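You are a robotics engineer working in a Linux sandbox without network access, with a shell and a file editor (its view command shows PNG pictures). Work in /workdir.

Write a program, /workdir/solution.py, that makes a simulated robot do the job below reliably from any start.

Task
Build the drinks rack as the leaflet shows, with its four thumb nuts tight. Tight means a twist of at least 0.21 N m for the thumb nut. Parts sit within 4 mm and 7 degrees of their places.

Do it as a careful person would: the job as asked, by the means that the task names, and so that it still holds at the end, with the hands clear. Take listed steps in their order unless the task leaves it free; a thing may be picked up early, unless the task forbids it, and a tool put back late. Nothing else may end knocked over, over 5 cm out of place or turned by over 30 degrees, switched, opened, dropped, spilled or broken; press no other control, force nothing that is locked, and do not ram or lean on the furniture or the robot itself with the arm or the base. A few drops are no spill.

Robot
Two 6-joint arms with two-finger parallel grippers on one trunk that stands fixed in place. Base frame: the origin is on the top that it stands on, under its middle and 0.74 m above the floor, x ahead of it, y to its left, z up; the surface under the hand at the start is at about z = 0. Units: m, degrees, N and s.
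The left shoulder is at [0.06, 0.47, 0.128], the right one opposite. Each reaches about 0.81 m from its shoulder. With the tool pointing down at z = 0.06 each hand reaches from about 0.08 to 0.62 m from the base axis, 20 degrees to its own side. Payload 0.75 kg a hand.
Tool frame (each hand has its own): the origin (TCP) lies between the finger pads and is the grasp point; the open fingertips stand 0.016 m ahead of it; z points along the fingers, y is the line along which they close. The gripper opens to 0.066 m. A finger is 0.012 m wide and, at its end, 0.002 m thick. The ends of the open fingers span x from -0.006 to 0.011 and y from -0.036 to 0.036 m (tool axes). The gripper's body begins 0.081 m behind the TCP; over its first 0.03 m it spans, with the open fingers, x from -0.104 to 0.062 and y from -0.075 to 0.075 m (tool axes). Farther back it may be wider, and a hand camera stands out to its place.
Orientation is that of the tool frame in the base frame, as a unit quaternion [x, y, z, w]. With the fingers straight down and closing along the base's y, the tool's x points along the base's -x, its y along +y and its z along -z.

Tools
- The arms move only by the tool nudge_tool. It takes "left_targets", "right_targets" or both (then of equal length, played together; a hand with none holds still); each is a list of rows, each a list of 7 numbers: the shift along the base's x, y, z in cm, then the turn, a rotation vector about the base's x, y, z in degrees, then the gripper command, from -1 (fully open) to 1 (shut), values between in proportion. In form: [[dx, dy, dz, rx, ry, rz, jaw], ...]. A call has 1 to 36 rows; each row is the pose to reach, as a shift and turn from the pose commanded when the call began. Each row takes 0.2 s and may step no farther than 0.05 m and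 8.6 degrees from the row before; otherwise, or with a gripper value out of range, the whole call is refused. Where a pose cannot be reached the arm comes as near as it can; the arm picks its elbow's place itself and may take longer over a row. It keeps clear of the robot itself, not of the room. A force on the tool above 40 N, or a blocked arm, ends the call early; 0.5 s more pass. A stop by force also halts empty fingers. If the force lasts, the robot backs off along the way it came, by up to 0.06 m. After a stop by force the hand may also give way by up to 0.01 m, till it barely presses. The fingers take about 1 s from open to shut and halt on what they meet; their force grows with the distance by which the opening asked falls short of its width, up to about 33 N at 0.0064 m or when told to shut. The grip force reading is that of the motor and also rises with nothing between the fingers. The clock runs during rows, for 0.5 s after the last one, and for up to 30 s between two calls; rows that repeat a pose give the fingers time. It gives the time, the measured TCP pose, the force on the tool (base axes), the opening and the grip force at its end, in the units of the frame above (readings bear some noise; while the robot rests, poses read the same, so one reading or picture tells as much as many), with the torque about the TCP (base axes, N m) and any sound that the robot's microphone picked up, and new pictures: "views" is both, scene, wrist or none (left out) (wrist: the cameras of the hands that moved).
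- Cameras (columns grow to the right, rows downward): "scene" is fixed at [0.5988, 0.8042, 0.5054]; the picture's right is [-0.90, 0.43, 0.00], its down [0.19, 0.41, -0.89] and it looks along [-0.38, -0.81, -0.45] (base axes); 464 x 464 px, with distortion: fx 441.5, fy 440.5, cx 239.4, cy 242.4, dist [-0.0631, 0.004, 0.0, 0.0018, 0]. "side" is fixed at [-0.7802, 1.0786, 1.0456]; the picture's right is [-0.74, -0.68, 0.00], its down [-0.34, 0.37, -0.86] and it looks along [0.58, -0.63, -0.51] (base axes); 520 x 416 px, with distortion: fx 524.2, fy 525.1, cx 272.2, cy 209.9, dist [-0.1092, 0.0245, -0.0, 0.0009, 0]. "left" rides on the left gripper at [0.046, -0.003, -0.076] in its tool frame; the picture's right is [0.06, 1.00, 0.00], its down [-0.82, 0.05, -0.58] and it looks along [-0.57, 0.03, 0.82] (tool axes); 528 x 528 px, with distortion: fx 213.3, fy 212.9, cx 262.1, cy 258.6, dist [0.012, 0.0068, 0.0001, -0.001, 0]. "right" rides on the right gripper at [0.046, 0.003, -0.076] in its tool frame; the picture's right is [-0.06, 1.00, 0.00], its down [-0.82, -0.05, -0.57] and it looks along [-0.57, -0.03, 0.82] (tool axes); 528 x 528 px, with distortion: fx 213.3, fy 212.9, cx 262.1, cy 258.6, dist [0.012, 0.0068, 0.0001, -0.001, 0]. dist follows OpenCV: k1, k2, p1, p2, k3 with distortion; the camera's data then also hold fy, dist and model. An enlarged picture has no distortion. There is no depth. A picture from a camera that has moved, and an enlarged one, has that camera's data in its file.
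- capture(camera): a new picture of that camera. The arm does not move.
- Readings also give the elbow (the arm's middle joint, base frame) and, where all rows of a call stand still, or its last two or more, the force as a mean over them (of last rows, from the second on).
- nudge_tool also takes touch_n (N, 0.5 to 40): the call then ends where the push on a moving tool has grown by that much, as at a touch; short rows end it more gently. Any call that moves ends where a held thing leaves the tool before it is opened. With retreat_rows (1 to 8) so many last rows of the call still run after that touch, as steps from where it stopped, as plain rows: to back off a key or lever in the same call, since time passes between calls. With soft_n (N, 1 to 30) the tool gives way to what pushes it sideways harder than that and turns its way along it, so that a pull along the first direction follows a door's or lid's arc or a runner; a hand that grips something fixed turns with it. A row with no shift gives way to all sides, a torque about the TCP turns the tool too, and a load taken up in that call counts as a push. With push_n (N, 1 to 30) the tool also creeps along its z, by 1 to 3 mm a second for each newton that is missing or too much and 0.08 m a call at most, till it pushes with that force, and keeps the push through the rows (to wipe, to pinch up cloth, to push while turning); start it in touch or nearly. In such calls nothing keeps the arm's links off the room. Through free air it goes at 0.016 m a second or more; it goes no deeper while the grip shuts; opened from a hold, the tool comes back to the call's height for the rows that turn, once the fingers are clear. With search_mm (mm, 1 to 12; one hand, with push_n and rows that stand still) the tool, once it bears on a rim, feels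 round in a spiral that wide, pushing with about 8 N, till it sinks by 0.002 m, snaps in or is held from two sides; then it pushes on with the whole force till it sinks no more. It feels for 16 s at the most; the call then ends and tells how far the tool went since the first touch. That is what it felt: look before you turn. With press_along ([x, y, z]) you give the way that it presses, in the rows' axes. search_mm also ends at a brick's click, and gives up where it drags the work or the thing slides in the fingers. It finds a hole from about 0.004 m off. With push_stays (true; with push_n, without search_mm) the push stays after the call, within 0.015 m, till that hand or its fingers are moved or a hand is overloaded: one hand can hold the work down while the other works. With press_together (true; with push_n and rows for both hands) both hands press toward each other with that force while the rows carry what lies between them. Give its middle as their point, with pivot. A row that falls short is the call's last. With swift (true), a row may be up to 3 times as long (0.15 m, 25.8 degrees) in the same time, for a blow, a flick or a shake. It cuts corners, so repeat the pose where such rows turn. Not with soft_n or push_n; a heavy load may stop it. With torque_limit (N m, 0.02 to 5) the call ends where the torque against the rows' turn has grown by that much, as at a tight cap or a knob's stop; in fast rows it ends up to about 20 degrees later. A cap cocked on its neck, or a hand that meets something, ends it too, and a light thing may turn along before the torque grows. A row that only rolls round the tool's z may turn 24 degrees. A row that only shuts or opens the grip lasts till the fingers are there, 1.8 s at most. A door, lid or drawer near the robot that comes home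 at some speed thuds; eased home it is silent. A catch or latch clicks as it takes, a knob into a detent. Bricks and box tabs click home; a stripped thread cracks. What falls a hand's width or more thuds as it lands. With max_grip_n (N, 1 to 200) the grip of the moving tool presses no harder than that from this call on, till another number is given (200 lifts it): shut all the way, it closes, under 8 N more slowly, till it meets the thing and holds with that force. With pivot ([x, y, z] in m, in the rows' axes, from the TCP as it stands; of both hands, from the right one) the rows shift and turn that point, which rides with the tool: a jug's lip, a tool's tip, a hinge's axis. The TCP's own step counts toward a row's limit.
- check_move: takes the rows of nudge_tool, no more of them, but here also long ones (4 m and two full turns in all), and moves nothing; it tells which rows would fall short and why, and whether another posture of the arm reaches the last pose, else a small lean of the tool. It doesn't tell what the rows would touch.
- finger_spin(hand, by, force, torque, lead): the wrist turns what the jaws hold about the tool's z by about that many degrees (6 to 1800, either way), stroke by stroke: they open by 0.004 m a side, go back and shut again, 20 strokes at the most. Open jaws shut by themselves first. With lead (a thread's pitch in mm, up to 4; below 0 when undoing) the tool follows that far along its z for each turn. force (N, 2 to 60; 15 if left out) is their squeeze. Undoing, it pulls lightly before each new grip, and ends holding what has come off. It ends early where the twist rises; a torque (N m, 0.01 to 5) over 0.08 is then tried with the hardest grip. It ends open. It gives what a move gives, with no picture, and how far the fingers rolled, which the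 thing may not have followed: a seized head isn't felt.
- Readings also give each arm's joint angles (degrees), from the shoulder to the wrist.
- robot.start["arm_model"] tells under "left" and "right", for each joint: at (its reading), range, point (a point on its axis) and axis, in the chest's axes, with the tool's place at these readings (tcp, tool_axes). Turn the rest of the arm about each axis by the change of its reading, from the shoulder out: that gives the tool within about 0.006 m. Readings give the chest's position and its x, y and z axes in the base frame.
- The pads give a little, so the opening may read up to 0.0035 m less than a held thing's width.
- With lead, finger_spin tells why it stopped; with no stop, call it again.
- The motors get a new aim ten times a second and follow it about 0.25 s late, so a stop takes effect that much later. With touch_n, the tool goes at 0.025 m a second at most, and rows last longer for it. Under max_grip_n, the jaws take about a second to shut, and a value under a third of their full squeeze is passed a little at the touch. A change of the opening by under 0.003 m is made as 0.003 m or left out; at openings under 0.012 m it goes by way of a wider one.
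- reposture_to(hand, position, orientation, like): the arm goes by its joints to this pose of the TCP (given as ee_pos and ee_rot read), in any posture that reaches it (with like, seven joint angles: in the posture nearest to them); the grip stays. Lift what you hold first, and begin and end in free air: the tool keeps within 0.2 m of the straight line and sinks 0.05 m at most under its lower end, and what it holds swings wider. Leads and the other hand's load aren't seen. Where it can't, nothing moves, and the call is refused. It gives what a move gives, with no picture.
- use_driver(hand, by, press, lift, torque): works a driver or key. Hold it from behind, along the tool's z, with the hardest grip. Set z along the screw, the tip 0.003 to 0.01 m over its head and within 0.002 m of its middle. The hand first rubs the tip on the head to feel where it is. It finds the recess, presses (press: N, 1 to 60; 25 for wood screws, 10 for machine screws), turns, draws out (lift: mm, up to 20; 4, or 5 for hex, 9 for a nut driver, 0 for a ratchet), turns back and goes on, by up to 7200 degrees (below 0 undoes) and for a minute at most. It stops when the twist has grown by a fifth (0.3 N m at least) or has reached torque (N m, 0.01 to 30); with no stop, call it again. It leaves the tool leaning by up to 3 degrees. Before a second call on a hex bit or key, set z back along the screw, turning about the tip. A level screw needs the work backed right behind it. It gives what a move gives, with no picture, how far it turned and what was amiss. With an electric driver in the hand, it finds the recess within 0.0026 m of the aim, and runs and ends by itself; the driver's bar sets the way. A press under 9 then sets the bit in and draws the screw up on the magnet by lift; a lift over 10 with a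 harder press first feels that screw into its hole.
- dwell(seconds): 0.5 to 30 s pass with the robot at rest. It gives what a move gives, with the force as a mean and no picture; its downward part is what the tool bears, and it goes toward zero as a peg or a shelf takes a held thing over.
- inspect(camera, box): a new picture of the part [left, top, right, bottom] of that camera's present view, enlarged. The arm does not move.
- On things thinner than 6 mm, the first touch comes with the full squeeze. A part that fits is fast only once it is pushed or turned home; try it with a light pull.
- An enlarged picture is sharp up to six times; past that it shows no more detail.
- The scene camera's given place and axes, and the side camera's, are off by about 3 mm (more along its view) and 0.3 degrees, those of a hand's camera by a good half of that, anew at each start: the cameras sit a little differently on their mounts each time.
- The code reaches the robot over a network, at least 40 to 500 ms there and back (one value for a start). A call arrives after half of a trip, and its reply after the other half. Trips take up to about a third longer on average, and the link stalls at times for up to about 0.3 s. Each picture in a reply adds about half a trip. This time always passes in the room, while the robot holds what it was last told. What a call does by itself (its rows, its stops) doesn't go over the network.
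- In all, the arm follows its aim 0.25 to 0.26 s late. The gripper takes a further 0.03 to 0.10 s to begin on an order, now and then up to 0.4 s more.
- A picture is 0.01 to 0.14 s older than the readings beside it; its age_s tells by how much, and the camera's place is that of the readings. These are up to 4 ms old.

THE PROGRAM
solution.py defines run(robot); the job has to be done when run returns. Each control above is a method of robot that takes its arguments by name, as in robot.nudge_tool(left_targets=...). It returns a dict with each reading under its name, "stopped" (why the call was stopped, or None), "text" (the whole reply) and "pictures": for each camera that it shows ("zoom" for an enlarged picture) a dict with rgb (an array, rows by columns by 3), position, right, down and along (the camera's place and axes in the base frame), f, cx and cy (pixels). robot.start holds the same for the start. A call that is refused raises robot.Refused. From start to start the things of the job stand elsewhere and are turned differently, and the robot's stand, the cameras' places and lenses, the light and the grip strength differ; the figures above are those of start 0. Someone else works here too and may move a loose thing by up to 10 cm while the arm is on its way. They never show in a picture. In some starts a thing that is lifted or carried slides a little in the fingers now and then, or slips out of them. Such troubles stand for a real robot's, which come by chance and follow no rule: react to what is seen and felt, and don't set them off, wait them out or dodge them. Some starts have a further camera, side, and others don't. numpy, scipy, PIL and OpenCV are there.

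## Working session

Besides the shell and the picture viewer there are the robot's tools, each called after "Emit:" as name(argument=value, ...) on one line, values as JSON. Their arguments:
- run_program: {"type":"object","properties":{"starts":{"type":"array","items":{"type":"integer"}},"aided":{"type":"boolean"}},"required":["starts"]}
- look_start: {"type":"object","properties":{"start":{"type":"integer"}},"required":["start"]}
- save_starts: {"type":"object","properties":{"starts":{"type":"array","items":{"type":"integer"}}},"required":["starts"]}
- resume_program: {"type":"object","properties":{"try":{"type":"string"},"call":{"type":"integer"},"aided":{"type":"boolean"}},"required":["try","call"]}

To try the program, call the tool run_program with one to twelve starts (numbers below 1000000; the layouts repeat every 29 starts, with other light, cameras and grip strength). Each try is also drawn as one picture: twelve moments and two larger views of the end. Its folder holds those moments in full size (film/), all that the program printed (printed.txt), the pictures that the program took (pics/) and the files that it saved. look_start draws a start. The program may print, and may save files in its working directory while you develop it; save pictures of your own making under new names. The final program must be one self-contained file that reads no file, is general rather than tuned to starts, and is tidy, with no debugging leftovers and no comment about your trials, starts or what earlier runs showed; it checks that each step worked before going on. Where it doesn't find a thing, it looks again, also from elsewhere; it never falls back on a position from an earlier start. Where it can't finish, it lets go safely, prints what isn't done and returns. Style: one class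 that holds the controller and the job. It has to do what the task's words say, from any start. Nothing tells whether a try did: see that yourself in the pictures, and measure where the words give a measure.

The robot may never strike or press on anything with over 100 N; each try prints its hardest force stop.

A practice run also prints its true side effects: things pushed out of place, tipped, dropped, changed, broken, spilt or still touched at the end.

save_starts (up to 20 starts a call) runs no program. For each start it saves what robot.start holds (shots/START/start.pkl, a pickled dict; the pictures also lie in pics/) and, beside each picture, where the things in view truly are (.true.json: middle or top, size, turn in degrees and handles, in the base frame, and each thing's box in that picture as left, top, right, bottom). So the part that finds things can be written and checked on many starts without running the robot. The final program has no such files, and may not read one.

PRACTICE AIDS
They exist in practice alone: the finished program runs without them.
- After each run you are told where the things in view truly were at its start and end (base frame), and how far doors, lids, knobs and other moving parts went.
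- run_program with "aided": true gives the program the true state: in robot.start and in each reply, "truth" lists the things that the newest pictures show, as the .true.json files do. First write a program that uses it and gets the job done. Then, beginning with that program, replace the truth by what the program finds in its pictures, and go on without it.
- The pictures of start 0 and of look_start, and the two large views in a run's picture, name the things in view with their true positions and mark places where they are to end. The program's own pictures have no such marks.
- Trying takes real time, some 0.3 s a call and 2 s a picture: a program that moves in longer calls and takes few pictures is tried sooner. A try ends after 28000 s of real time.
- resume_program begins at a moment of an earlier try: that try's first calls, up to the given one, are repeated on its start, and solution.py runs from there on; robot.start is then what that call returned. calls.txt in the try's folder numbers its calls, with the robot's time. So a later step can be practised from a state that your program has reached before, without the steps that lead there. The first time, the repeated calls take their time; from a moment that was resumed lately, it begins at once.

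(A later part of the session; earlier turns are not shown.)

```bash
cd /workdir; cat dev/search.py dev/job.py
```

```text
from plan import *

# ---------------------------------------------------------------- finding things

# Quarter turns about x and y that take an upright part to the ways in which it can rest.
RESTS = dict(nut=((0, 0), (2, 0), (1, 0), (3, 0)), divider=((1, 0),), sign=((0, 1),), post=((0, 0), (1, 0), (3, 0)),
             **{colour: ((0, 0), (1, 0), (0, 1)) for colour in TAG_COLOURS})
CELL = .004
FIELD = np.array([(-.07, -.58), (.68, .58)])
TINTED = list(COLOURS)[:12]


def tint(colours):
    return np.log(np.asarray(colours, np.float32) + 8) @ CONTRAST


def nearest_colour(tints):
    return np.argmin([(((tints - tint(COLOURS[name])) * np.float32([.2, 1, 1])) ** 2).sum(-1) for name in TINTED], 0)


def resting_poses(thing):
    """The ways in which a part can rest on a level surface, with its middle over the origin."""
    turns = [spin(0, x * np.pi / 2) @ spin(1, y * np.pi / 2) for x, y in RESTS[thing.kind]]
    size = thing.shape.high - thing.shape.low
    return [pose(np.abs(R[2]) @ size / 2 * UP, R) @ pose(-middle_of(thing))
            for R in (turns[:1] if thing.kind == 'nut' and not thing.fallen else turns)]


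class Search(Planner):
    def sort_colours(self, view):
        """Names the colour of each pixel (an index into TINTED), with the light judged by the table."""
        tints = np.log(cv2.GaussianBlur(view.image, (0, 0), .7)) @ CONTRAST
        green = (tints[..., 1] < -.15) & (tints[..., 1] > -.6) & (tints[..., 2] > -.1)
        if view.f < 1.1 * view.arm.lens.f and green.sum() > 5000:
            view.arm.light = tint(COLOURS['table']) - np.median(tints[green], axis=0)
        return nearest_colour(tints + view.arm.light)

    def plate_guesses(self, view, colours, kind):
        """Poses at which the outline of a large flat thing fits the colours, seen from above."""
        low, high = SHAPES[kind].boxes[0]
        x, y = np.meshgrid(*[np.arange(a - .1, b + .1, CELL) for a, b in FIELD.T])
        points = apply(inverse(self.camera(view.arm)), np.dstack([x, y, 0 * x + high[2]]))
        pixels = np.where(points[..., 2:] > .02, project(view, points), -9).astype(np.float32)
        body = TINTED.index('wood' if kind == 'tray' else 'plate')
        likeness = np.float32(colours == body) - np.float32(colours == TINTED.index('table'))
        above = cv2.remap(likeness, pixels[..., 0], pixels[..., 1], cv2.INTER_LINEAR)
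        above[(x < FIELD[0, 0]) | (x > FIELD[1, 0]) | (y < FIELD[0, 1]) | (y > FIELD[1, 1])] = 0
        grid = np.dstack(np.meshgrid(*[np.arange(-55, 56) * CELL] * 2))
        yaws, scores = np.arange(0, 180, 4) * DEG, []
        for yaw in yaws:
            outside = (np.abs(grid @ spin(2, yaw)[:2, :2]) - (high - low)[:2] / 2).max(2)
            template = np.select([outside < -.03, outside < 0, outside < .02], [.4, 1, -1]).astype(np.float32)
            scores.append(cv2.filter2D(above, -1, template, borderType=cv2.BORDER_CONSTANT) / np.abs(template).sum())
        turned, scores = np.argmax(scores, axis=0), np.max(scores, axis=0)
        for _ in range(2):
            best = np.unravel_index(scores.argmax(), scores.shape)
            if scores[best] < .4:
                return
            self.log('  peak', kind, scores[best], x[best], y[best], yaws[turned[best]] / DEG)
            scores[np.hypot(x - x[best], y - y[best]) < .15] = 0
            yield [pose((x[best], y[best], 0), spin(2, yaws[turned[best]] + half)) @ pose(-(low + high) * [.5, .5, 0])
                   for half in (0, np.pi)]

    def suppose(self, thing, view, T, deviations):
        """Sets a thing at T, where this view seems to show it, so that its error follows the camera's."""
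        self.believe(thing, T, deviations)
        ray, J = T[:3, 3] - self.camera(view.arm)[:3, 3], self.sensitivity(view.arm, T[:3, 3])
        J[:2] -= np.outer(ray[:2] / ray[2], J[2])
        J[2:5] = 0
        follows = np.eye(len(self.doubt))
        follows[thing.states] += carry_over(pose(axes=T[:3, :3].T), np.zeros(3)) @ J
        self.doubt = follows @ self.doubt @ follows.T

    def find_plates(self, view, colours):
        """Finds those of the base, the deck and the tray that are still unknown."""
        for alike in ((self.base, self.deck), (self.tray,)):
            if all(thing.T is not None for thing in alike):
                continue
            deviations = doubts(6, 4, 3, 2.5) if alike[-1].fallen else doubts(6, .1, .03, 2.5)
            for guesses in self.plate_guesses(view, colours, alike[0].kind):
                if any(t.T is not None and np.linalg.norm((self.where(t) - guesses[0])[:2, 3]) < .1 for t in alike):
                    continue
                fits = []
                for thing, T in product([thing for thing in alike if thing.T is None], guesses):
                    self.suppose(thing, view, T, deviations)
                    fits.append((self.compare(view, thing), thing))
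                    fits[-1][0].good = True
                    self.log('measure', view, thing, fits[-1][0])
                    thing.T = None
                fits.sort(key=lambda entry: -entry[0].score)
                if fits and fits[0][0].count > 200 and fits[0][0].score > max(.62, fits[1][0].score + .08):
                    fit, thing = fits[0]
                    self.suppose(thing, view, fit.T, deviations)
                    self.measure(view, thing)

    def expected(self, view):
        """For every third pixel, the colour (-1 if unsure) and the index of the thing that should show there."""
        grid = np.dstack(np.meshgrid(*[np.arange(1, n, 3) for n in view.size]))
        _, colour, who = cast(self.scene(view.arm), rays(view, grid.reshape(-1, 2)), view.up)
        names = np.where(np.isnan(colour[:, 0]), -1, nearest_colour(tint(colour)))
        return names.reshape(grid.shape[:2]), who.reshape(grid.shape[:2])

    def level(self, eye, ray):
        """The height of the plate, or of the table, on which a ray from eye comes down."""
        for plate in (self.deck, self.base, self.tray):
            if plate.T is not None:
                T, (low, high) = self.where(plate), plate.shape.boxes[0]
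                spot = apply(inverse(T), eye + ray * (T[2, 3] + high[2] + .008 - eye[2]) / ray[2])
                if (low < spot)[:2].all() and (spot < high)[:2].all():
                    return T[2, 3] + high[2]
        return 0

    def part_guesses(self, view, colours, thing):
        """For each patch of a part's colour that nothing accounts for: the resting poses that cover it best."""
        kind, form, camera, expected = thing.kind, thing.shape, self.camera(view.arm), self.expected(view)[0]
        name = TINTED.index(dict(post='plate', sign='card').get(kind, kind))
        blind = cv2.resize(np.uint8((expected == name) | (expected < 0)), tuple(view.size.tolist()),
                           interpolation=cv2.INTER_NEAREST) > 0
        likeness = np.where(blind, 0, np.where(colours == name, 1, -1)).astype(np.float32)
        mask = cv2.morphologyEx(np.uint8(likeness > 0), cv2.MORPH_OPEN, np.ones((3, 3)))
        _, _, stats, centres = cv2.connectedComponentsWithStats(mask)
        eye, cell, found = camera[:3, 3], np.linalg.norm(form.high - form.low) / 40, []
        for ray, area in zip(rays(view, centres[1:]) @ camera[:3, :3].T, stats[1:, cv2.CC_STAT_AREA]):
            if unit(ray)[2] > -.55:
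                continue
            level = self.level(eye, ray) if thing.fallen else 0
            spot = eye + ray * (level + .01 - eye[2]) / ray[2]
            if ((spot[:2] < FIELD[0]).any() or (spot[:2] > FIELD[1]).any()
                    or area * ((eye[2] - level) / ray[2] / view.f) ** 2 < 1.5e-4):
                continue
            guesses = []
            for rest in resting_poses(thing):
                height = level + apply(rest, middle_of(thing))[2]
                spot = eye + ray * (height - eye[2]) / ray[2]
                x, y = np.meshgrid(*[at + np.arange(-60, 61) * cell for at in spot[:2]])
                pixels = project(view, apply(inverse(camera), np.dstack([x, y, 0 * x + height]))).astype(np.float32)
                above = cv2.remap(likeness, pixels[..., 0], pixels[..., 1], cv2.INTER_LINEAR)
                turned = []
                for yaw in np.arange(0, 1 if kind == 'nut' and abs(rest[2, 2]) > .5 else 180, 10) * DEG:
                    T = pose((*spot[:2], level), spin(2, yaw)) @ rest
                    corners = apply(T, form.corners) - eye
                    corners = (eye + corners * (height - eye[2]) / corners[:, 2:] - spot)[:, :2] / cell + 45
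                    inside = cv2.fillConvexPoly(np.zeros((91, 91), np.float32),
                                                cv2.convexHull(np.int32(corners * 16)), 1, cv2.LINE_8, 4)
                    rim = cv2.dilate(inside, np.ones((7, 7))) - inside
                    score = cv2.matchTemplate(above, inside / inside.sum() - rim / (rim.sum() + 1), cv2.TM_CCORR) / 2
                    row, column = np.unravel_index(score.argmax(), score.shape)
                    turned.append((score.max(), pose(((column - 15) * cell, (row - 15) * cell, 0)) @ T))
                guesses += sorted(turned, key=lambda guess: -guess[0])[:2]
            guesses.sort(key=lambda guess: -guess[0])
            if guesses[0][0] > .35:
                found.append([guess for guess in guesses if guess[0] > guesses[0][0] - .15])
        return sorted(found, key=lambda guesses: -guesses[0][0])

    def in_the_open(self, thing):
        """Whether the middle of a thing's upper part lies outside all other things."""
        corners, room = self.corners(thing), self.obstacles(self.left, [thing], both=False)
        point = corners.mean(0) * [1, 1, 0] + (corners[:, 2].max() - .002) * UP
        return self.gap(np.r_[point, 0][None], room) > 0

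    def corners(self, thing):
        return apply(self.where(thing), thing.shape.corners)

    def find_part(self, arm, thing, T):
        """Takes an enlarged look at what may be the thing at T, and keeps the resting pose that matches best."""
        self.believe(thing, T, doubts(3, .3, .5, 5))
        shown = self.in_the_open(thing) and self.seen(arm, self.where(arm), thing) > .3
        corners, thing.T = self.corners(thing), None
        if not shown:
            return
        view = self.photograph(arm, corners, .025)
        fits, flat, askew = [], doubts(2, .3, .5, 6), doubts(2.5, 3, 13, 6)
        for guesses in self.part_guesses(view, self.sort_colours(view), thing)[:1]:
            for (cover, T), deviations in product(guesses, (flat, askew)[:1 + thing.fallen]):
                T = raised(T, .004 * (deviations is askew))
                self.suppose(thing, view, T, deviations)
                fit = self.compare(view, thing)
                fit.good = fit.score > .62 and fit.count > 25 and cover > .45 and self.in_the_open(thing)
                self.log('measure', view, thing, fit)
                self.log('    cover', round(float(cover), 2), T[2, 2].round(), T[:3, 3] * 1000, deviations is askew)
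                merit = fit.score + cover + .08 * max(T[2, 2], 0) - .15 * (deviations is askew)
                fits += [(merit, T, deviations)] * int(fit.good)
        thing.T = None
        if fits:
            self.suppose(thing, view, *max(fits, key=lambda entry: entry[0])[1:])
            self.measure(view, thing)
            thing.fallen |= bool(thing.T[2, 2] < .7)
            self.log('FOUND', thing.kind, thing.T[:3, 3] * 1000, thing.T[2, 2].round(2))
            self.log('check', thing)

    def seen(self, arm, tool, target):
        """The share of a thing, or of some points, that the hand's camera has in sight with the tool at this pose."""
        points = target if isinstance(target, np.ndarray) else apply(self.where(target), hull_points(target.shape))
        points = apply(inverse(self.camera(arm, tool)), points)
        pixels = project(arm.lens, points) / arm.lens.size
        shapes = [entry for entry, thing in zip_longest(self.scene(arm, tool), self.things) if thing is not target]
        depth = cast(shapes, points / points[:, 2:], UP)[0]
        framed = ((pixels > .02) & (pixels < (.98, .85))).all(1) & (points[:, 2] > .02)
        return np.mean(framed & (depth > points[:, 2] - .015))

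    def track(self, view, plate):
        """Measures a plate; where the picture shows plainly that it has been pushed, looks for it nearby."""
        whole = plate.parent or plate
        if whole is not plate:
            self.measure(view, whole, least=.5, count=60)
        if self.measure(view, plate, count=60) or not plate.astray:
            return
        self.loosen(whole, doubts(7, 0, 0, 2.5))
        guesses = [whole.T @ pose((x, y, 0), spin(2, yaw * DEG))
                   for x, y, yaw in product((0, -.022, .022), (0, -.022, .022), (0, -7, 7))]
        self.log('ASTRAY', plate.kind)
        if not self.measure(self.photograph(view.arm), whole, guesses[1:], least=.5, count=100, enough=.65):
            raise RuntimeError(f'the {plate.kind} is not where it was')
        self.measure(view, plate, count=60)

    def look_round(self, arm):
        """Takes a wide picture, drops what has gone from its place and looks for all that is missing."""
        if not arm.fingers_seen:
            arm.fingers_seen = self.measure(self.photograph(arm, self.corners(arm)), arm, least=.75)
        view = self.photograph(arm)
        plates = (self.base, self.deck, self.tray)
        for thing in plates:
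            if thing.T is not None and thing.parent is None:
                self.measure(view, thing, count=100)
        colours = self.sort_colours(view)
        if all(thing.T is not None for thing in (self.base, self.tray)):
            who, bare = self.expected(view)[1], colours[1::3, 1::3] == TINTED.index('table')
            for k, thing in list(enumerate(self.things)):
                loose = thing.kind in DEPTH and thing.parent is None
                if loose and (who == k).sum() > 25 and bare[who == k].mean() > (.2 if thing is self.deck else .7):
                    self.loosen(thing, doubts(2, .2, .3, 3))
                    if not self.measure(self.photograph(arm, self.corners(thing), .03), thing, least=.55):
                        self.log('GONE', thing.kind, bare[who == k].mean())
                        self.lose(thing)
        self.find_plates(view, colours)
        if any(thing.T is None for thing in plates):
            return
        if self.leaflet.T is None:
            self.find_leaflet(view)
        for kind in {thing.kind: 0 for thing in self.everything if thing.T is None and thing.kind in DEPTH}:
            missing = [thing for thing in self.everything if thing.T is None and thing.kind == kind]
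            for guesses in self.part_guesses(view, colours, missing[-1])[:5]:
                if missing:
                    self.find_part(arm, missing[-1], guesses[0][1])
                    missing = [thing for thing in missing if thing.T is None]

    def find_leaflet(self, view):
        """The leaflet leans somewhere behind the base."""
        guesses = [self.base.T @ pose((x, 0, 0), spin(1, 30 * DEG)) for x in np.arange(.125, .3, .03)]
        self.suppose(self.leaflet, view, guesses[2], doubts(8, .5, .5, 2))
        if not self.measure(view, self.leaflet, guesses[:2] + guesses[3:], least=.65, count=50):
            self.leaflet.T = None
from skills import *


class Job(Skills):
    def __init__(self, robot):
        self.wake_up(robot)
        self.furnish()
        self.troubles = (RuntimeError, robot.Refused)
        self.base, self.deck, self.tray, self.leaflet = map(self.new_thing, ('base', 'deck', 'tray', 'leaflet'))
        for kind, places in (('divider', TRAY_DIVIDERS), ('post', TRAY_POSTS), ('sign', [(0, 0)])):
            for at in places:
                self.new_thing(kind, pose(np.r_[at, 8] * MM), doubts(.5, .1, .3, .5), self.tray)
        for kind in TAG_COLOURS + ('nut',) * 4:
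            self.new_thing(kind)
        self.write_steps()

    # ------------------------------------------------------------ the job

    def write_steps(self):
        base, deck = self.base, self.deck
        steps = ([(kind, base, (*at, FLOOR)) for kind, at in zip(TAG_COLOURS[:3], TAG_SLOTS)]
                 + [('divider', base, (*at, FLOOR)) for at in DIVIDER_SLOTS]
                 + [('post', base, (*at, FLOOR)) for at in CORNERS]
                 + [('deck', base, (0, 0, 153))]
                 + [('nut', deck, (*at, FLOOR + 6)) for at in CORNERS]
                 + [('sign', deck, (*SIGN_SLOT, FLOOR))]
                 + [('divider', deck, (*at, FLOOR)) for at in DIVIDER_SLOTS]
                 + [(kind, deck, (*at, FLOOR)) for kind, at in zip(TAG_COLOURS[3:], TAG_SLOTS)])
        self.steps = [Record(kind=kind, parent=parent, slot=pose(np.array(at) * MM), thing=None, done=False)
                      for kind, parent, at in steps]

    def goals(self, step):
        turns = TURNS.get(step.kind, 2)
        return [self.where(step.parent) @ step.slot @ pose(axes=spin(2, 2 * np.pi * k / turns)) for k in range(turns)]

    def spare(self, kinds):
        return [thing for thing in self.everything
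                if thing.kind in kinds and not any(thing is step.thing for step in self.steps)]

    def carry(self, thing, plan, parent):
        """Takes a thing to the planned place on parent, or on the table."""
        self.log('PLAN', thing.kind, plan.take.arm.name, plan.put.arm.name, 'tilt', plan.take.grip.tilt, round(plan.take.grip.width, 3), round(plan.cost, 1), parent is None, self.where(thing)[:3, 3] * 1000, plan.place[:3, 3] * 1000)
        thing.errand = Record(arm=plan.put.arm, parent=parent, slot=inverse(self.where(parent)) @ plan.place)
        try:
            self.park(self.other(plan.take.arm))
            self.pick(plan.take.arm, thing, plan.take.grip)
            if plan.put.arm is not plan.take.arm:
                self.hand_over(thing, plan)
            self.put(plan.put.arm, thing, parent, thing.errand.slot)
        except self.troubles:
            plan.put.grip.cost += .7
            raise

    def find(self, things):
        """Makes sure that it is known where the things are, and which way up."""
        self.survey(things)
        for thing in things:
            if thing.fallen:
                self.examine(thing)

    def bring_forward(self):
        """Takes the small parts that the rack is going to hide to the table's front."""
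        for thing in self.spare(SMALL):
            self.find([thing])
            x, y, _ = (inverse(self.base.T) @ self.where(thing))[:3, 3]
            if x > .05 and abs(y) < .2:
                plan = self.plan(thing, list(islice(self.halts(thing), 72)))
                if plan is not None:
                    self.carry(thing, plan, None)

    def fetch(self, step):
        """Takes a spare part to the step's place, or to a halt on its way there."""
        spare = self.spare([step.kind])
        self.find([step.parent] + spare)
        for thing in spare:
            if thing.parent is step.parent and any(self.sits(thing, inverse(self.where(step.parent)) @ goal)
                                                   for goal in self.goals(step)):
                self.confirm(thing)
                step.thing = thing
                return
        plans = [(self.plan(thing, self.goals(step)), thing) for thing in spare]
        plans = [(plan, thing) for plan, thing in plans if plan is not None]
        if not plans:
            self.draw_out(spare[self.random.integers(len(spare))])
            return
        plan, thing = min(plans, key=lambda entry: entry[0].cost - 20 * self.on_rack(entry[1]))
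        self.carry(thing, plan, None if plan.halt else step.parent)
        if not plan.halt:
            step.thing = thing

    def on_rack(self, thing):
        """Whether a spare part lies on the rack, where it is in the way."""
        return (np.abs((inverse(self.base.T) @ self.where(thing))[:2, 3]) < self.base.shape.high[:2]).all()

    def carry_out(self, step):
        if step.kind == 'post':
            self.bring_forward()
        if step.thing is None or step.thing.T is None:
            step.thing = None
            self.fetch(step)
        if step.thing is not None:
            if step.kind == 'nut':
                self.tighten(step.thing.errand.arm, step.thing)
            step.done = True

    def recover(self):
        """After a mishap: puts back what a hand holds, draws the hands back and doubts where the plates are."""
        for arm in self.arms:
            thing = self.held(arm)
            try:
                if thing is not None:
                    self.put(arm, thing, *thing.origin)
            except self.troubles as trouble:
                self.log('TROUBLE in recovery', trouble)
                if thing.parent is arm:
                    self.lose(thing, fallen=True)
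            try:
                if self.clearance(arm, arm.q, self.obstacles(arm), arm.width) < .02 or arm.opening < .01:
                    self.let_go(arm)
            except self.troubles as trouble:
                self.log('TROUBLE in recovery', trouble)
                arm.lost = True
        for thing in (self.base, self.tray):
            if thing.T is not None:
                self.loosen(thing, doubts(2, 0, 0, 1))

    def build(self):
        """Goes through the leaflet's steps in order, trying each again until it has worked."""
        surveyed = False
        for step in self.steps:
            for _ in range(12):
                if step.done:
                    break
                try:
                    if not surveyed:
                        surveyed = True
                        self.survey(self.everything, thorough=True)
                    self.carry_out(step)
                except self.troubles as trouble:
                    self.log('TROUBLE', trouble)
                    print(f'Trying again: {trouble}.')
                    self.recover()
            self.log('step')
            self.caution = 0
            if not step.done:
                break
        for arm in self.arms:
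            try:
                self.park(arm)
            except self.troubles as trouble:
                print(f'The {arm.name} hand stays where it is: {trouble}.')
        left = [f'{step.kind} on the {step.parent.kind}' for step in self.steps if not step.done]
        print('Not done: ' + ', '.join(left) + '.' if left else 'The rack is built.')
```

```bash
cd /workdir; sed -n 1,250p dev/skills.py
```

```text
from search import *
U = np.array([1000] * 3 + [1 / DEG] * 3)

# Doubt on a part's pose between the pads, and what is added to it because the part may slide there.
GRIPPED = np.array([1 * MM, .35 * MM, 1.3 * MM, .6 * DEG, 1.7 * DEG, .9 * DEG])
SLIDING = np.array([3 * MM, .1 * MM, 4 * MM, .15 * DEG, 5 * DEG, .15 * DEG])
SEATED = doubts(1, 1, 1.5, 1.5)
# Tool poses from which the left hand (and, mirrored, the right) looks over the table: place, yaw and tilt.
LOOKOUTS = (((.34, .38, .32), 0, 0), ((.29, .14, .30), -30, 5), ((.36, .12, .26), -90, 10), ((.20, .10, .30), -70, 0),
            ((.24, .24, .30), -160, -5), ((.22, .28, .32), 0, -10), ((.44, .30, .27), -10, 5), ((.34, .44, .30), 70, 0))
# Where (mm, in its own axes) the tool may stand before a grip, in the order of liking.
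STAND_OFFS = ((-15, 0, -70), (0, 0, -70), (15, 0, -60), (0, 0, -45), (0, 0, -30), (0, 25, -70), (0, -25, -70),
              (-35, 0, -70), (35, 0, -70), (0, 0, -110))
SIGHT = spin(1, -12 * DEG)[:, 2]
# Flat parts show badly to the hand that holds them, so the other hand looks at their face: its axis.
FACES = dict(divider=1, sign=0, deck=2, **{colour: 0 for colour in TAG_COLOURS})
LETTERS = dict(red='A', orange='B', yellow='C', green='D', blue='E', purple='F')
# Thumb nuts: the height of one that bears on the deck, its thread's pitch, the wrist's sweep in a stroke,
# the twist (N m) that is asked for, and the rise in the wrist's torque that is aimed at.
NUT_SPAN, OFF_AXIS = NUT_WIDTH + .02, 2.5 * MM
NUT_SEAT, PITCH, SWEEP, ASKED, TIGHT = (FLOOR - 1.2) * MM, 1 * MM, 290 * DEG, .21, .31


class Skills(Search):
    def travel(self, arm, q):
        """Takes the arm to the posture q through free air."""
        if arm.lost or arm.aim is None:
            with suppress(self.robot.Refused):
                self.reposture(arm, arm.q)
        corners = None if q is None else self.route(arm, q)
        if corners is None:
            raise RuntimeError('there is no clear way')
        path, step = [arm.q], .04 if self.held(arm) is None else .028
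        for corner in corners:
            path += self.between(path[-1], corner, step)
        if (not self.follow(arm, path[1:-1] + [q + share * (path[-2] - q) for share in (.4, .12, 0)])
                and np.linalg.norm((q - arm.q) * JOINT_REACH) > .025):
            raise RuntimeError('the arm was stopped on its way')

    def park(self, arm):
        q = self.posture(arm, pose(arm.shoulder + (.24, -.03 * np.sign(arm.shoulder[1]), .19), pointing(0, 0)))
        if np.abs(q - arm.q).max() > .1:
            self.travel(arm, q)

    def glide(self, arm, T, step=.008, push=None, free=True):
        """Takes the tool straight to T, or leaned as little as it takes to get there."""
        T = self.eased(arm, T)
        path = None if T is None else self.line(arm, self.where(arm), T, step)
        if path is None:
            raise RuntimeError('a place is out of reach')
        if not self.follow(arm, path, push, free) and free and push is None:
            raise RuntimeError('the hand was stopped on its way')

    def miss(self, arm, T, point):
        """How far a point (in the tool's frame) and the tool's axes are from where they are with the tool at T."""
        now = self.where(arm)
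        return np.r_[apply(now, point) - apply(T, point), turn_of(now @ inverse(T))]

    def line_up(self, arm, T, back, point, within=.7 * MM, turned=.8 * DEG, short=np.inf):
        """Nears T from the side of back in short steps, so that no joint turns round, until it ends in line."""
        for attempt in range(3):
            for distance in (.015, .010, .005, 0)[attempt == 0:]:
                self.glide(arm, pose(distance * back) @ T)
            miss = self.miss(arm, self.eased(arm, T), point)
            self.log('  lined up', miss * U)
            if (np.linalg.norm(np.cross(miss[:3], back)) < within and np.linalg.norm(miss[3:]) < turned
                    and abs(miss[:3] @ back) < short):
                return

    def set_fingers(self, arm, opening):
        arm.opening = float(np.clip(opening, 0, FULL_OPEN))
        self.play(arm, [self.resting_aim(arm) if arm.rest is None else arm.rest] * 6)

    # ------------------------------------------------------------ looking

    def go_and_see(self, arm, targets, distance, tilts=(0, 20, 40), face=np.zeros(3)):
        """Takes a free hand to where its camera has the best sight of some things or points, and of a face."""
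        centre = np.mean([(t if isinstance(t, np.ndarray) else self.corners(t)).mean(0) for t in targets], 0)
        room, choices = self.obstacles(arm), []
        for yaw, tilt, away in product(range(0, 360, 20), tilts, distance * np.array([1, 1.3, 1.65])):
            axes = pointing(yaw * DEG, tilt * DEG)
            T = pose(centre - axes @ (away * SIGHT + arm.mount[:3, 3]), axes)
            q = self.posture(arm, T, 3 * DEG)
            if q is not None and self.clearance(arm, q, room, FULL_OPEN) > .03:
                sight = np.mean([self.seen(arm, T, target) for target in targets]) + .8 * abs(axes @ SIGHT @ face)
                choices.append((1.3 * sight - away - .02 * np.abs(q - arm.q).sum(), q))
        for _, q in sorted(choices, key=lambda choice: -choice[0])[:3]:
            if self.route(arm, q) is not None:
                arm.opening = FULL_OPEN
                self.travel(arm, q)
                return True
        return False

    def watch(self, arm, thing, *more):
        """Takes a free hand to where it sees a thing from the side; a flat one, from before its face."""
        face = self.where(thing)[:3, FACES[thing.kind]] if thing.kind in FACES else np.zeros(3)
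        distance = .12 + .45 * np.ptp(self.corners(thing), axis=0).max()
        return self.go_and_see(arm, [thing, *more], distance, (12, 25, 38, 50), face)

    def nearest_arm(self, point):
        return self.left if point[1] > 0 else self.right

    def seek(self, thing):
        """Looks for a lost thing in or on the place that it was bound for, and round where it came down."""
        errand, arm = thing.errand, self.nearest_arm(thing.last)
        if (thing.fallen and errand is not None and errand.parent is not None
                and np.hypot(*((self.where(errand.parent) @ errand.slot)[:3, 3] - thing.last)[:2]) < .05):
            guesses = [raised(errand.slot, share * DEPTH[thing.kind]) @ pose(axes=spin(1, tilt * DEG)) for share, tilt in
                       ((1, 0), (0, 0), (.5, 8), (.5, -8), (-1, 0))[:4 + (thing.kind == 'nut')]]
            for eye in (arm, self.other(arm)):
                self.believe(thing, guesses[0], doubts(4, 2.5, 3, 3), errand.parent)
                self.park(self.other(eye))
                if self.watch(eye, thing):
                    if self.measure(self.photograph(eye, self.corners(thing), .04), thing, guesses[1:], least=.65):
                        self.log('check', thing)
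                        return
            thing.T = thing.parent = None
        for level, distance in ((self.level(thing.last, -UP), .22), (0, .34)):
            ring = np.array([(*thing.last[:2], level) + spin(2, a) @ (.07, 0, .01) for a in np.arange(8) * np.pi / 4])
            self.park(self.other(arm))
            if thing.T is None and self.go_and_see(arm, [ring], distance):
                self.look_round(arm)

    def survey(self, wanted, thorough=False):
        """Looks from one place after another, until the wanted things are known."""
        def found():
            return all(self.known(thing) for thing in wanted)

        for thing in wanted:
            if thing.T is None and thing.last is not None:
                self.seek(thing)
        for jitter, arm in product((0, 1), self.arms):
            side = np.sign(arm.shoulder[1])
            for k, (place, yaw, tilt) in enumerate(LOOKOUTS):
                if found() and not (thorough and not jitter and k < 5):
                    break
                x, y, z, turned = jitter * self.random.uniform((-.07, -.07, 0, -50), (.07, .07, .05, 50))
                T = pose(np.multiply(place, (1, side, 1)) + (x, y, z), pointing((side * yaw + turned) * DEG, tilt * DEG))
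                q = self.posture(arm, T)
                self.park(self.other(arm))
                if q is not None and self.clearance(arm, q, self.obstacles(arm), FULL_OPEN) > .015:
                    arm.opening = FULL_OPEN
                    self.travel(arm, q)
                    self.look_round(arm)
        if not found():
            raise RuntimeError('not found: ' + ', '.join(thing.kind for thing in wanted if not self.known(thing)))

    def letter_is_upright(self, view, tag):
        T = inverse(self.camera(view.arm)) @ self.where(tag)
        side = -np.sign(T[:3, 3] @ T[:3, 0])
        y, z = np.meshgrid(side * np.arange(-14, 14, .25), np.arange(27, 3, -.25))
        pixels = project(view, apply(T, np.dstack([0 * y + 5.8 * side, y, z]) * MM)).astype(np.float32)
        face = cv2.remap(view.image.min(2), pixels[..., 0], pixels[..., 1], cv2.INTER_LINEAR)
        print_ = cv2.putText(np.zeros((60, 60), np.float32), LETTERS[tag.kind], (8, 50), cv2.FONT_HERSHEY_SIMPLEX, 2, 1, 6)
        inks = [np.uint8(image > (np.median(image) + image.max()) / 2) for image in (face, print_)]
        seen, wanted = (cv2.resize(np.float32(ink[y:y + h, x:x + w]), (12, 12), interpolation=cv2.INTER_AREA)
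                        for ink, (x, y, w, h) in zip(inks, map(cv2.boundingRect, inks)))
        self.log('  letter', (seen * (wanted - wanted[::-1, ::-1])).sum())
        return (seen * (wanted - wanted[::-1, ::-1])).sum() > 0

    def examine(self, thing):
        """Tells which way up a fallen nut or tag lies, from its collar or its letter."""
        eye = self.nearest_arm(self.where(thing)[:3, 3])
        if thing.parent is None and thing.kind in SMALL:
            self.park(self.other(eye))
            self.watch(eye, thing)
            self.loosen(thing, doubts(1, .5, 1, 2))
            view, over = self.photograph(eye, self.corners(thing)), twist(np.r_[0, 0, 0, np.pi, 0, 0], middle_of(thing))
            if not self.measure(view, thing, [thing.T @ over] * (thing.kind == 'nut'), least=.5):
                self.lose(thing)
                raise RuntimeError(f'the {thing.kind} is not where it seemed to be')
            if thing.kind != 'nut' and not self.letter_is_upright(view, thing):
                self.believe(thing, thing.T @ over, doubts(2, 1, 2, 3))
            self.log('EXAMINED', thing.kind, thing.T[:3, 3] * 1000, thing.T[:3, 2])
        thing.fallen = False

    def gauge(self, arm, thing, view=None):
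        """Measures how a thing sits in the fingers, where it may have slid down."""
        if view is None:
            view = self.photograph(arm, self.corners(thing), .02)
        self.loosen(thing, SLIDING, pose(PAD))
        down = -self.where(arm)[2, :3] * [1, 0, 1]
        lengths = dict(nut=(.006,), deck=(.007,)).get(thing.kind, (.007, .014, .021, .028))
        if thing is self.deck:
            self.loosen(thing, doubts(0, 0, .5, .5), pose(PAD))
        self.measure(view, thing, [pose(down * length) @ thing.T for length in lengths], enough=.8)
        self.log('check', thing)
        self.log('  in hand', untwist(thing.T @ arm.grip.T, PAD) * U)

    def surroundings(self, parent, slot):
        """Points round a place on the rack."""
        if np.abs(slot[:2, 3]).max() < MM:
            return apply(self.where(parent), np.array([(*at, z) for at in CORNERS for z in (46, 90, 130)]) * MM)
        ticks = (-.05, 0, .05)
        return apply(self.where(parent), np.clip(slot[:3, 3] + list(product(ticks, ticks, (.008,))),
                                                 parent.shape.low, parent.shape.high))

    def take_aim(self, eye, arm, thing, parent, near):
        """Measures a held thing and the part of the rack that it goes into."""
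        if parent is not None and thing is not self.deck:
            self.track(self.photograph(arm, near, .03), parent)
        if eye is arm:
            self.gauge(arm, thing)
            return
        view = self.photograph(eye, np.r_[near, self.corners(thing)], .02)
        self.track(view, parent)
        for post in self.things:
            if thing is self.deck and post.kind == 'post':
                self.measure(view, post)
        self.gauge(arm, thing, view)
        self.measure(self.photograph(arm, self.corners(thing), .02), thing)
        self.log('  in hand 2', untwist(thing.T @ arm.grip.T, PAD) * U)

    # ------------------------------------------------------------ handling

    def locate(self, arm, thing):
        """Measures a thing that is about to be taken; drops it from what is known if it isn't there."""
        self.loosen(thing, doubts(2.5, .2, .3, 4) if thing.parent is None else doubts(.4, .1, .3, .3))
        view = self.photograph(arm, self.corners(thing), .03)
        if thing.parent is not None:
            self.track(view, thing.parent)
        if not self.measure(view, thing, least=.5):
            self.lose(thing)
            raise RuntimeError(f'the {thing.kind} is not where it was')
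        self.log('check', thing)

    def approach(self, arm, thing, grip):
        """A clear posture short of a grip, from which the thing is looked at."""
        T, room, best = self.where(thing) @ grip.T, self.obstacles(arm, both=False), (-np.inf, None)
        for back in STAND_OFFS:
            above = self.eased(arm, T @ pose(np.array(back) * MM))
            if above is not None and best[0] < 4 * MM:
                q = self.posture(arm, above)
                best = max(best, (self.clearance(arm, q, room, FULL_OPEN), q), key=lambda entry: entry[0])
        return best[1]

    def draw_out(self, thing):
        """Drags a small part from beside the robot's body to where it can be gripped."""
        pinch = self.pinch(thing) if thing.kind in SMALL else None
        if pinch is None:
            raise RuntimeError(f'the {thing.kind} is out of reach')
        arm = pinch.arm
        self.log('PINCH', thing.kind, arm.name, pinch.way, pinch.gap)
        self.park(self.other(arm))
        arm.opening = FULL_OPEN
        self.travel(arm, self.approach(arm, thing, pinch.grip))
        self.locate(arm, thing)
        T, arm.opening = self.where(thing) @ pinch.grip.T, FULL_OPEN - .01
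        for back in (.03, .01, 0):
            self.glide(arm, T @ pose((0, 0, -back)), free=False)
```

```bash
cd /workdir; sed -n 251,480p dev/skills.py; cat dev/build.py dev/head.txt dev/devlog.py
```

```text
        self.set_fingers(arm, 0)
        self.log('  pinched', arm.width, self.miss(arm, T, PAD) * U)
        thing.T = pose(pinch.way) @ thing.T
        self.lose(thing)
        self.glide(arm, pose(pinch.way) @ self.where(arm), .004, free=False)
        arm.opening = FULL_OPEN - .01
        self.let_go(arm)

    def take(self, arm, thing, grip):
        """Closes the fingers on a thing, which may be in the other hand. Gives the tool's pose."""
        arm.opening, arm.grip = FULL_OPEN, grip
        self.travel(arm, self.approach(arm, thing, grip))
        if thing.parent is self.other(arm):
            self.measure(self.photograph(arm, self.corners(thing), .03), thing, least=.7)
            T, arm.opening = self.where(thing) @ grip.T, min(grip.width + .018, FULL_OPEN)
        else:
            self.locate(arm, thing)
            T = self.where(thing) @ grip.T
            arm.opening = self.fits(arm, T, grip, self.obstacles(arm, [thing], both=False)) or grip.width + .01
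        self.glide(arm, T @ pose((0, 0, -.028)))
        if thing.parent is None:
            self.locate(arm, thing)
            T = self.where(thing) @ grip.T
        self.line_up(arm, T @ pose((0, 0, -.006)), -T[:3, 2], PAD, within=1.2 * MM, turned=1.5 * DEG)
        self.glide(arm, T, free=False)
        self.set_fingers(arm, 0)
        self.log('  gripped', arm.width, arm.squeeze, self.miss(arm, T, PAD) * U)
        if not self.holds(arm):
            raise RuntimeError(f'the fingers missed the {thing.kind}')
        off = untwist(inverse(self.where(arm)) @ T, PAD) * [1, 0, 1, 0, 1, 0]
        self.believe(thing, twist(off, PAD) @ inverse(grip.T), GRIPPED, arm, pose(PAD))
        return T

    def pick(self, arm, thing, grip):
        parent = thing.parent
        T = self.take(arm, thing, grip)
        thing.origin = parent, inverse(self.where(parent)) @ T @ inverse(grip.T)
        self.glide(arm, raised(T, DEPTH[thing.kind]), .006, free=False)
        self.glide(arm, raised(T, DEPTH[thing.kind] + .025), .012, free=False)
        if thing.kind not in ('divider', 'sign'):
            self.gauge(arm, thing)

    def hand_over(self, thing, plan):
        """Passes a held thing to the other hand, which takes it by its usual grip."""
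        giver, taker = plan.take.arm, plan.put.arm
        self.travel(giver, self.posture(giver, plan.meeting @ plan.take.grip.T))
        self.gauge(giver, thing)
        if self.watch(taker, thing):
            self.gauge(giver, thing, self.photograph(taker, self.corners(thing), .03))
        self.take(taker, thing, plan.put.grip)
        thing.origin = thing.errand.parent, thing.errand.slot
        self.let_go(giver)
        self.park(giver)

    def let_go(self, arm):
        self.set_fingers(arm, max(arm.opening, arm.width + .013))
        self.glide(arm, self.where(arm) @ pose((0, 0, -.03)), free=False)
        self.glide(arm, self.where(arm) @ pose((0, 0, -.035)), .015, free=False)

    def put(self, arm, thing, parent, slot):
        """Sets a held thing into its slot on parent, or down on the table, and lets go of it."""
        depth, eye, drift = DEPTH[thing.kind], arm, np.zeros(3)
        near = None if parent is None else self.surroundings(parent, slot)
        fine = (.4 * MM, .2 * DEG) if thing is self.deck else (.7 * MM, 1 * DEG)

        def tool(height):
            return pose(drift + height * UP) @ self.where(parent) @ slot @ inverse(thing.T)

        def miss():
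            return self.miss(arm, tool(0), thing.T[:3, 3])

        def short():
            feet = np.c_[CORNERS, [FLOOR] * 4] * MM if thing is self.deck else np.zeros((1, 3))
            return max(self.miss(arm, tool(0), point)[2] for point in apply(thing.T, feet))

        hover = self.eased(arm, tool(depth + .028))
        self.travel(arm, None if hover is None else self.posture(arm, hover))
        for attempt in range(8 if thing.kind == 'nut' else 5):
            if eye is arm and parent is not None and (thing.kind in FACES or attempt == 2):
                if self.watch(self.other(arm), thing, near):
                    eye = self.other(arm)
            if attempt in (2, 4) and parent is not None:
                self.loosen(self.base, doubts(2, 0, 0, .5))
                self.track(self.photograph(eye), parent)
            self.take_aim(eye, arm, thing, parent, near)
            if eye is not arm:
                self.glide(arm, tool(depth + .018))
                self.take_aim(eye, arm, thing, parent, near)
            if parent is not None:
                self.line_up(arm, tool(depth + .004), UP, thing.T[:3, 3], *fine)
            for push in (None, -5 * UP):
                self.glide(arm, tool(max(depth - .007, 0)), .004, free=False, push=push)
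                self.log('  entered', miss() * U, self.reply[arm.name + '_ft_force'])
                if miss()[2] < depth - .003:
                    self.glide(arm, tool(0), .005, push=-4 * UP)
                    self.log('  seated', miss() * U, self.reply[arm.name + '_ft_force'])
                    break
            self.take_aim(eye, arm, thing, parent, near)
            self.log('  short', miss() * U)
            if short() < (.009 if thing is self.deck else .003):
                break
            if thing.kind == 'nut':
                drift = spin(2, attempt * 144 * DEG)[0] * (1.5 if attempt < 5 else .7) * MM
            else:
                drift = np.clip(drift + miss()[:3], -1.5 * MM, 1.5 * MM) * [1, 1, 0] * (attempt % 2 == 0)
            self.glide(arm, tool(depth + .028), free=False)
        else:
            raise RuntimeError(f'the {thing.kind} does not go in')
        self.believe(thing, slot, SEATED, parent)
        self.let_go(arm)
        self.confirm(thing, None if eye is arm and thing.kind in FACES else eye)

    @staticmethod
    def sits(thing, slot):
        off = untwist(inverse(slot) @ thing.T, middle_of(thing))
        return (max(np.hypot(*off[:2]), off[2]) < 3.2 * MM
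                and np.linalg.norm(off[3:5] if thing.kind == 'nut' else off[3:]) < 6 * DEG)

    def confirm(self, thing, eye=None):
        """Makes sure that a thing sits where it is believed to; looks from elsewhere before it says otherwise."""
        parent, slot, seen = thing.parent, thing.T, None
        nearest = self.nearest_arm(self.where(thing)[:3, 3])
        for attempt, eye in list(enumerate((eye, nearest, self.other(nearest))))[eye is None:]:
            self.believe(thing, slot, SEATED, parent)
            if attempt:
                self.park(self.other(eye))
                if not self.watch(eye, thing):
                    continue
            view = self.photograph(eye, self.corners(thing), .03)
            if parent is not None:
                self.track(view, parent)
            if self.measure(view, thing, [raised(slot, .005)] * (thing.kind in FACES)):
                seen = thing.T
                self.log('check', thing)
                self.log('  placed', untwist(inverse(slot) @ thing.T, middle_of(thing)) * U)
                if parent is None or self.sits(thing, slot):
                    return
        if seen is None:
            self.lose(thing, fallen=True)
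        else:
            self.believe(thing, seen, SEATED, parent)
        raise RuntimeError(f'the {thing.kind} does not sit in its place')

    # ------------------------------------------------------------ nuts

    def roll(self, arm, angle, step=6 * DEG, **options):
        """Turns the wrist until it reads angle, nodding so that a gripped nut stays in place. False if stopped."""
        aim, nod = arm.rest if arm.aim is None else arm.aim, OFF_AXIS / HAND * (arm.opening == 0)
        arm.rest = np.r_[arm.rest[:5], angle]
        angles = np.linspace(arm.q[5], angle, int(abs(angle - arm.q[5]) / step) + 2)[1:]
        return self.play(arm, [np.r_[aim[:4], aim[4] + nod * (np.cos(aim[5]) - np.cos(a)), a] for a in angles], **options)

    def wrist_torque(self, arm):
        return -self.where(arm)[:3, 2] @ self.reply[arm.name + '_ft_torque']

    def grip_nut(self, arm, nut):
        """Takes hold of a nut on its stud, with the wrist turned back. False if it didn't show there."""
        def tool(height):
            foot = self.where(nut)[:3, 3] + max(NUT_SEAT + 2 * MM - nut.T[2, 3], 0) * UP
            axes = pointing(np.arctan2(*(foot - arm.shoulder)[1::-1]), 0) @ spin(2, -SWEEP / 2)
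            return pose(foot + (height + .0125) * UP - axes @ (OFF_AXIS, 0, PAD[2]), axes)

        def miss():
            return self.miss(arm, tool(0), PAD)[:3]

        arm.opening = NUT_SPAN
        if np.linalg.norm(miss()) > .03:
            self.travel(arm, self.posture(arm, self.eased(arm, tool(.04))))
            self.glide(arm, tool(.015))
        else:
            if miss()[2] < -2 * MM:
                self.glide(arm, raised(self.where(arm), .015), free=False)
            self.roll(arm, -SWEEP / 2, 16 * DEG)
        self.loosen(self.base, doubts(.8, 0, 0, .2))
        self.loosen(nut, doubts(.3, .4, .5, 0))
        if not self.measure(self.photograph(arm, self.corners(nut), .02), nut, least=.45):
            self.let_go(arm)
            self.confirm(nut, arm)
            return False
        if np.hypot(*miss()[:2]) > 1.5 * MM or not -2.5 * MM < miss()[2] < (2.5 + 1.5 * (nut.T[2, 3] > NUT_SEAT + MM)) * MM:
            self.line_up(arm, tool(0), UP, PAD, 1.2 * MM, 2 * DEG, 1.8 * MM)
        self.set_fingers(arm, 0)
        if nut.T[2, 3] > NUT_SEAT + 4.5 * MM:
            self.glide(arm, raised(self.where(arm), -1.5 * MM), push=-4 * UP)
        self.log('  SCREW height', round(nut.T[2, 3] * 1000 - FLOOR, 2), 'miss', self.miss(arm, tool(0), PAD) * U, arm.width, arm.squeeze)
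        return True

    def wrench(self, arm, nut):
        """One stroke on a gripped nut; gives the highest twist that it bore.

        Near the deck the wrist goes in small steps, as its torque is only read well at rest."""
        slack = (nut.T[2, 3] - NUT_SEAT - .6 * MM) / PITCH * 2 * np.pi
        start, width, twists = arm.q[5], arm.width, [0]
        while arm.q[5] < SWEEP / 2 - 5 * DEG and self.holds(arm) and arm.width > width - MM:
            free = min(start + slack, SWEEP / 2)
            if len(twists) > 1 and twists[-1] < .07 and free > arm.q[5] + 20 * DEG:
                if not self.roll(arm, free, torque_limit=.1):
                    slack = 0
                    continue
                arm.idle.append(self.wrist_torque(arm))
            else:
                self.roll(arm, arm.q[5] + (12 if twists[-1] < .07 else 6 if twists[-1] < .18 else 4) * DEG)
            twists.append(self.wrist_torque(arm) - np.median(arm.idle))
            if twists[-1] > TIGHT - .05:
                self.take_readings(self.robot.dwell(seconds=.5))
                twists[-1] = (twists[-1] + self.wrist_torque(arm) - np.median(arm.idle)) / 2
            self.log('    twist', round((arm.q[5] - start) / DEG), round(twists[-1], 3), arm.width, np.round(self.reply[arm.name + '_ft_force'], 0), round(np.median(arm.idle), 3))
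            if twists[-1] > TIGHT or max(twists[:-2], default=0) > max(.18, *twists[-2:]):
                break
        nut.T = raised(nut.T, -PITCH * (arm.q[5] - start) / (2 * np.pi))
        self.set_fingers(arm, NUT_SPAN)
        return max(twists)

    def tighten(self, arm, nut):
        """Runs a nut down its stud and pulls it tight: to the aim, or several times as hard as the fingers can."""
        surplus = 0
        for _ in range(18):
            if self.grip_nut(arm, nut):
                most = self.wrench(arm, nut)
                surplus += max(most - ASKED, 0)
                if (most > TIGHT or surplus > .15) and nut.T[2, 3] < NUT_SEAT + 1.5 * MM:
                    self.let_go(arm)
                    return
        raise RuntimeError('a nut does not get tight')
"""build.py final|debug [tail-file] : joins the modules into /workdir/solution.py"""
import sys,re,os
D='/workdir/dev/'; mode=sys.argv[1]; out=os.environ.get('OUT','/workdir/solution.py')
tops,bodies=[],[]
for m in 'geom shapes sight core plan search skills job'.split():
    s=open(D+m+'.py').read(); s=re.sub(r'^from (geom|shapes|sight|core|plan|search|skills) import \*\n','',s,flags=re.M)
    s=re.sub(r'^U = .*\n','',s,flags=re.M)
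    k=re.search(r'^class \w+(\(\w+\))?:\n',s,flags=re.M)
    tops.append((s[:k.start()] if k else s).strip('\n'))
    if k: bodies.append(s[k.end():].strip('\n'))
init=re.match(r'(.*?)\n\n(?=    # ---)',bodies[-1],flags=re.S); bodies[-1]=bodies[-1][init.end():]; bodies.insert(0,init.group(1))
head=open(D+'head.txt').read()
text=head+'\n\n\n'.join(t for t in tops if t)+'\n\n\nclass RackBuilder:\n    """Keeps a picture of the table and of its own errors, and builds the rack step by step."""\n\n'+'\n\n'.join(bodies)+'\n'
if mode=='final':
    text=text.replace("    def log(self, *a):\n        pass\n\n","")
    text=re.sub(r'^ *self\.log\(.*\n','',text,flags=re.M)
    text=re.sub(r'^.*# LOG\n','',text,flags=re.M)
    text+='\n\ndef run(robot):\n    RackBuilder(robot).build()\n'
else:
    text="import os; os.environ['OMP_NUM_THREADS']=os.environ['OPENBLAS_NUM_THREADS']='1'\n"+text+open(D+'devlog.py').read().replace('from job import *','import traceback')+'\nclass X(Log,RackBuilder): pass\ncv2.setNumThreads(1)\n'
    text+=open(sys.argv[2]).read() if len(sys.argv)>2 else '''def run(robot):
    s=X(Spy(robot))
    try: s.build()
    except Exception: s.say(traceback.format_exc()); s.save()
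'''
open(out,'w').write(text)
"""Builds the drinks rack."""

"""Development logging mix-in."""
from job import *
import pickle,time,os
from PIL import Image
np.set_printoptions(precision=2,suppress=True,linewidth=200)
U=np.array([1000]*3+[1/DEG]*3)
def draw(view,*edges):
    im=(255*(view.rgb/255.)**.7).astype(np.uint8).copy()
    for e in edges:
        for k,u in enumerate(getattr(e,'at',e.pixels)):
            ok=hasattr(e,'found') and e.found[k]
            cv2.circle(im,tuple(np.round(u*16).astype(int).tolist()),14,(0,255,0) if ok else (255,0,0),-1,cv2.LINE_AA,4)
    return im
class Log:
    out=None; npic=0; save_fits=True
    def say(s,*a):
        if s.out is None: s.out=open('out.txt','w',buffering=1)
        print(f"{s.reply['time_s']:6.1f} #{getattr(s.robot,'calls',0)}",*a,file=s.out)
    def log(s,what,*a):
        if what=='picture': a[0].rgb=a[1]['rgb']
        elif what=='measure':
            view,thing,fit=a
            if not hasattr(view,'n'): s.npic+=1; view.n=s.npic; view.edges=[]
            view.edges.append(fit.edge)
            if fit.count>=12:
                s.say(f'  pic{view.n}',view.arm.name,thing.kind,f'score {fit.score:.2f} n {fit.count} surprise {fit.surprise:.1f}',fit.step*U,'' if fit.good else 'REJECT')
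            if s.save_fits: Image.fromarray(draw(view,*view.edges)).save(f'fit{view.n:03d}.jpg',quality=88)
        elif what=='reply':
            arm,r=a
            extra=[l for l in r['text'].split('\n') if l and not l.startswith(('time_s','left_','right_','chest','left joints','right joints','stopped in','head pan')) and 'joints allow' not in l]
            if r['stopped'] or extra: s.say('  REPLY',arm.name,r['stopped'],extra)
            th=s.held(arm) if hasattr(s,'held') else None
            if th is not None and getattr(s,'spying',0):
                tr=[t for t in s.robot.r.inspect(camera=arm.name,box=[100,20,428,348]).get('truth',[]) if th.kind in t['name']]; s.robot.calls+=1
                T=s.where(arm); c=apply(s.where(th),(th.shape.low+th.shape.high)/2)
                if tr:
                    t=min(tr,key=lambda t:np.linalg.norm(np.array(t['centre'])-c)); s.say('     true in hand',apply(inverse(T),t['centre'])*1000,'tilt',t['tilt'],'w',arm.width,'z',round(t['centre'][2]*1000))
        elif what=='check':
            th=a[0]; T=s.where(th); c=apply(T,(th.shape.low+th.shape.high)/2)
            tr=[t for t in getattr(s.robot,'truth',[]) if th.kind in t['name']]
            if tr:
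                t=min(tr,key=lambda t:np.linalg.norm(np.array(t['centre'])-c))
                s.say('  TRUTH',th.kind,'est-true',(c-t['centre'])*1000,'yaw',round((np.degrees(np.arctan2(T[1,0],T[0,0]))-t['yaw']+45)%90-45,1),'tilt',round(np.degrees(np.arccos(min(1,T[2,2]))),1),t.get('tilt'))
        elif what=='step': s.save()
        elif what=='trail':
            arm,q,d=a
            if getattr(s,'verbose',0): s.say('  trail',arm.name,untwist(links(arm.q)[6]@inverse(links(q)[6]),links(q)[6][:3,3])*U,d,arm.trail[:,1]/DEG)
        else: s.say(what,*a)

class Spy:
    """Passes calls on to the robot and keeps the newest truth."""
    def __init__(s,robot): s.r=robot; s.start=robot.start; s.Refused=robot.Refused; s.truth=robot.start.get('truth',[]); s.calls=0
    def __getattr__(s,name):
        f=getattr(s.r,name)
        def call(**k):
            r=f(**k); s.calls+=1
            if name=='inspect' and 'truth' in r: s.truth=r['truth']
            return r
        return call
def _save(s):
    n=s.robot.calls+getattr(s,'offset',0); s.say('SAVED',n)
    pickle.dump({k:v for k,v in vars(s).items() if k not in('robot','out','grips','troubles')}|{'reply':{k:v for k,v in s.reply.items() if k!='pictures'}},open(f'state{n}.pkl','wb'))
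def _load(s,path):
    vars(s).update(pickle.load(open(path,'rb'))); vars(s).setdefault('caution',0); s.offset=int(path.split('state')[-1][:-4])
    for t in s.everything:
        t.shape=SHAPES[t.kind]; vars(t).setdefault('errand',None); vars(t).setdefault('fallen',False)
Log.save=_save; Log.restore=_load
def resumed(cls,robot,path):
    s=cls.__new__(cls); s.robot=Spy(robot); s.restore(path); s.troubles=(RuntimeError,robot.Refused); s.grips={k:grips_for(k) for k in DEPTH}
    return s
def _peek(s,point,name,half=22):
    p=s.robot.start['pictures'].get('scene') or s.robot.capture(camera='scene')['pictures']['scene']
    u=apply(inverse(s.camera_pose(p)),point); u=u[:2]/u[2]; u=u*(1-.063*(u@u))*p['f']+[p['cx'],p['cy']]
    x,y=np.clip(u,half,463-half).astype(int).tolist()
    Image.fromarray(s.robot.inspect(camera='scene',box=[x-half,y-half,x+half,y+half])['pictures']['zoom']['rgb']).save(name+'.png')
Log.peek=_peek
```

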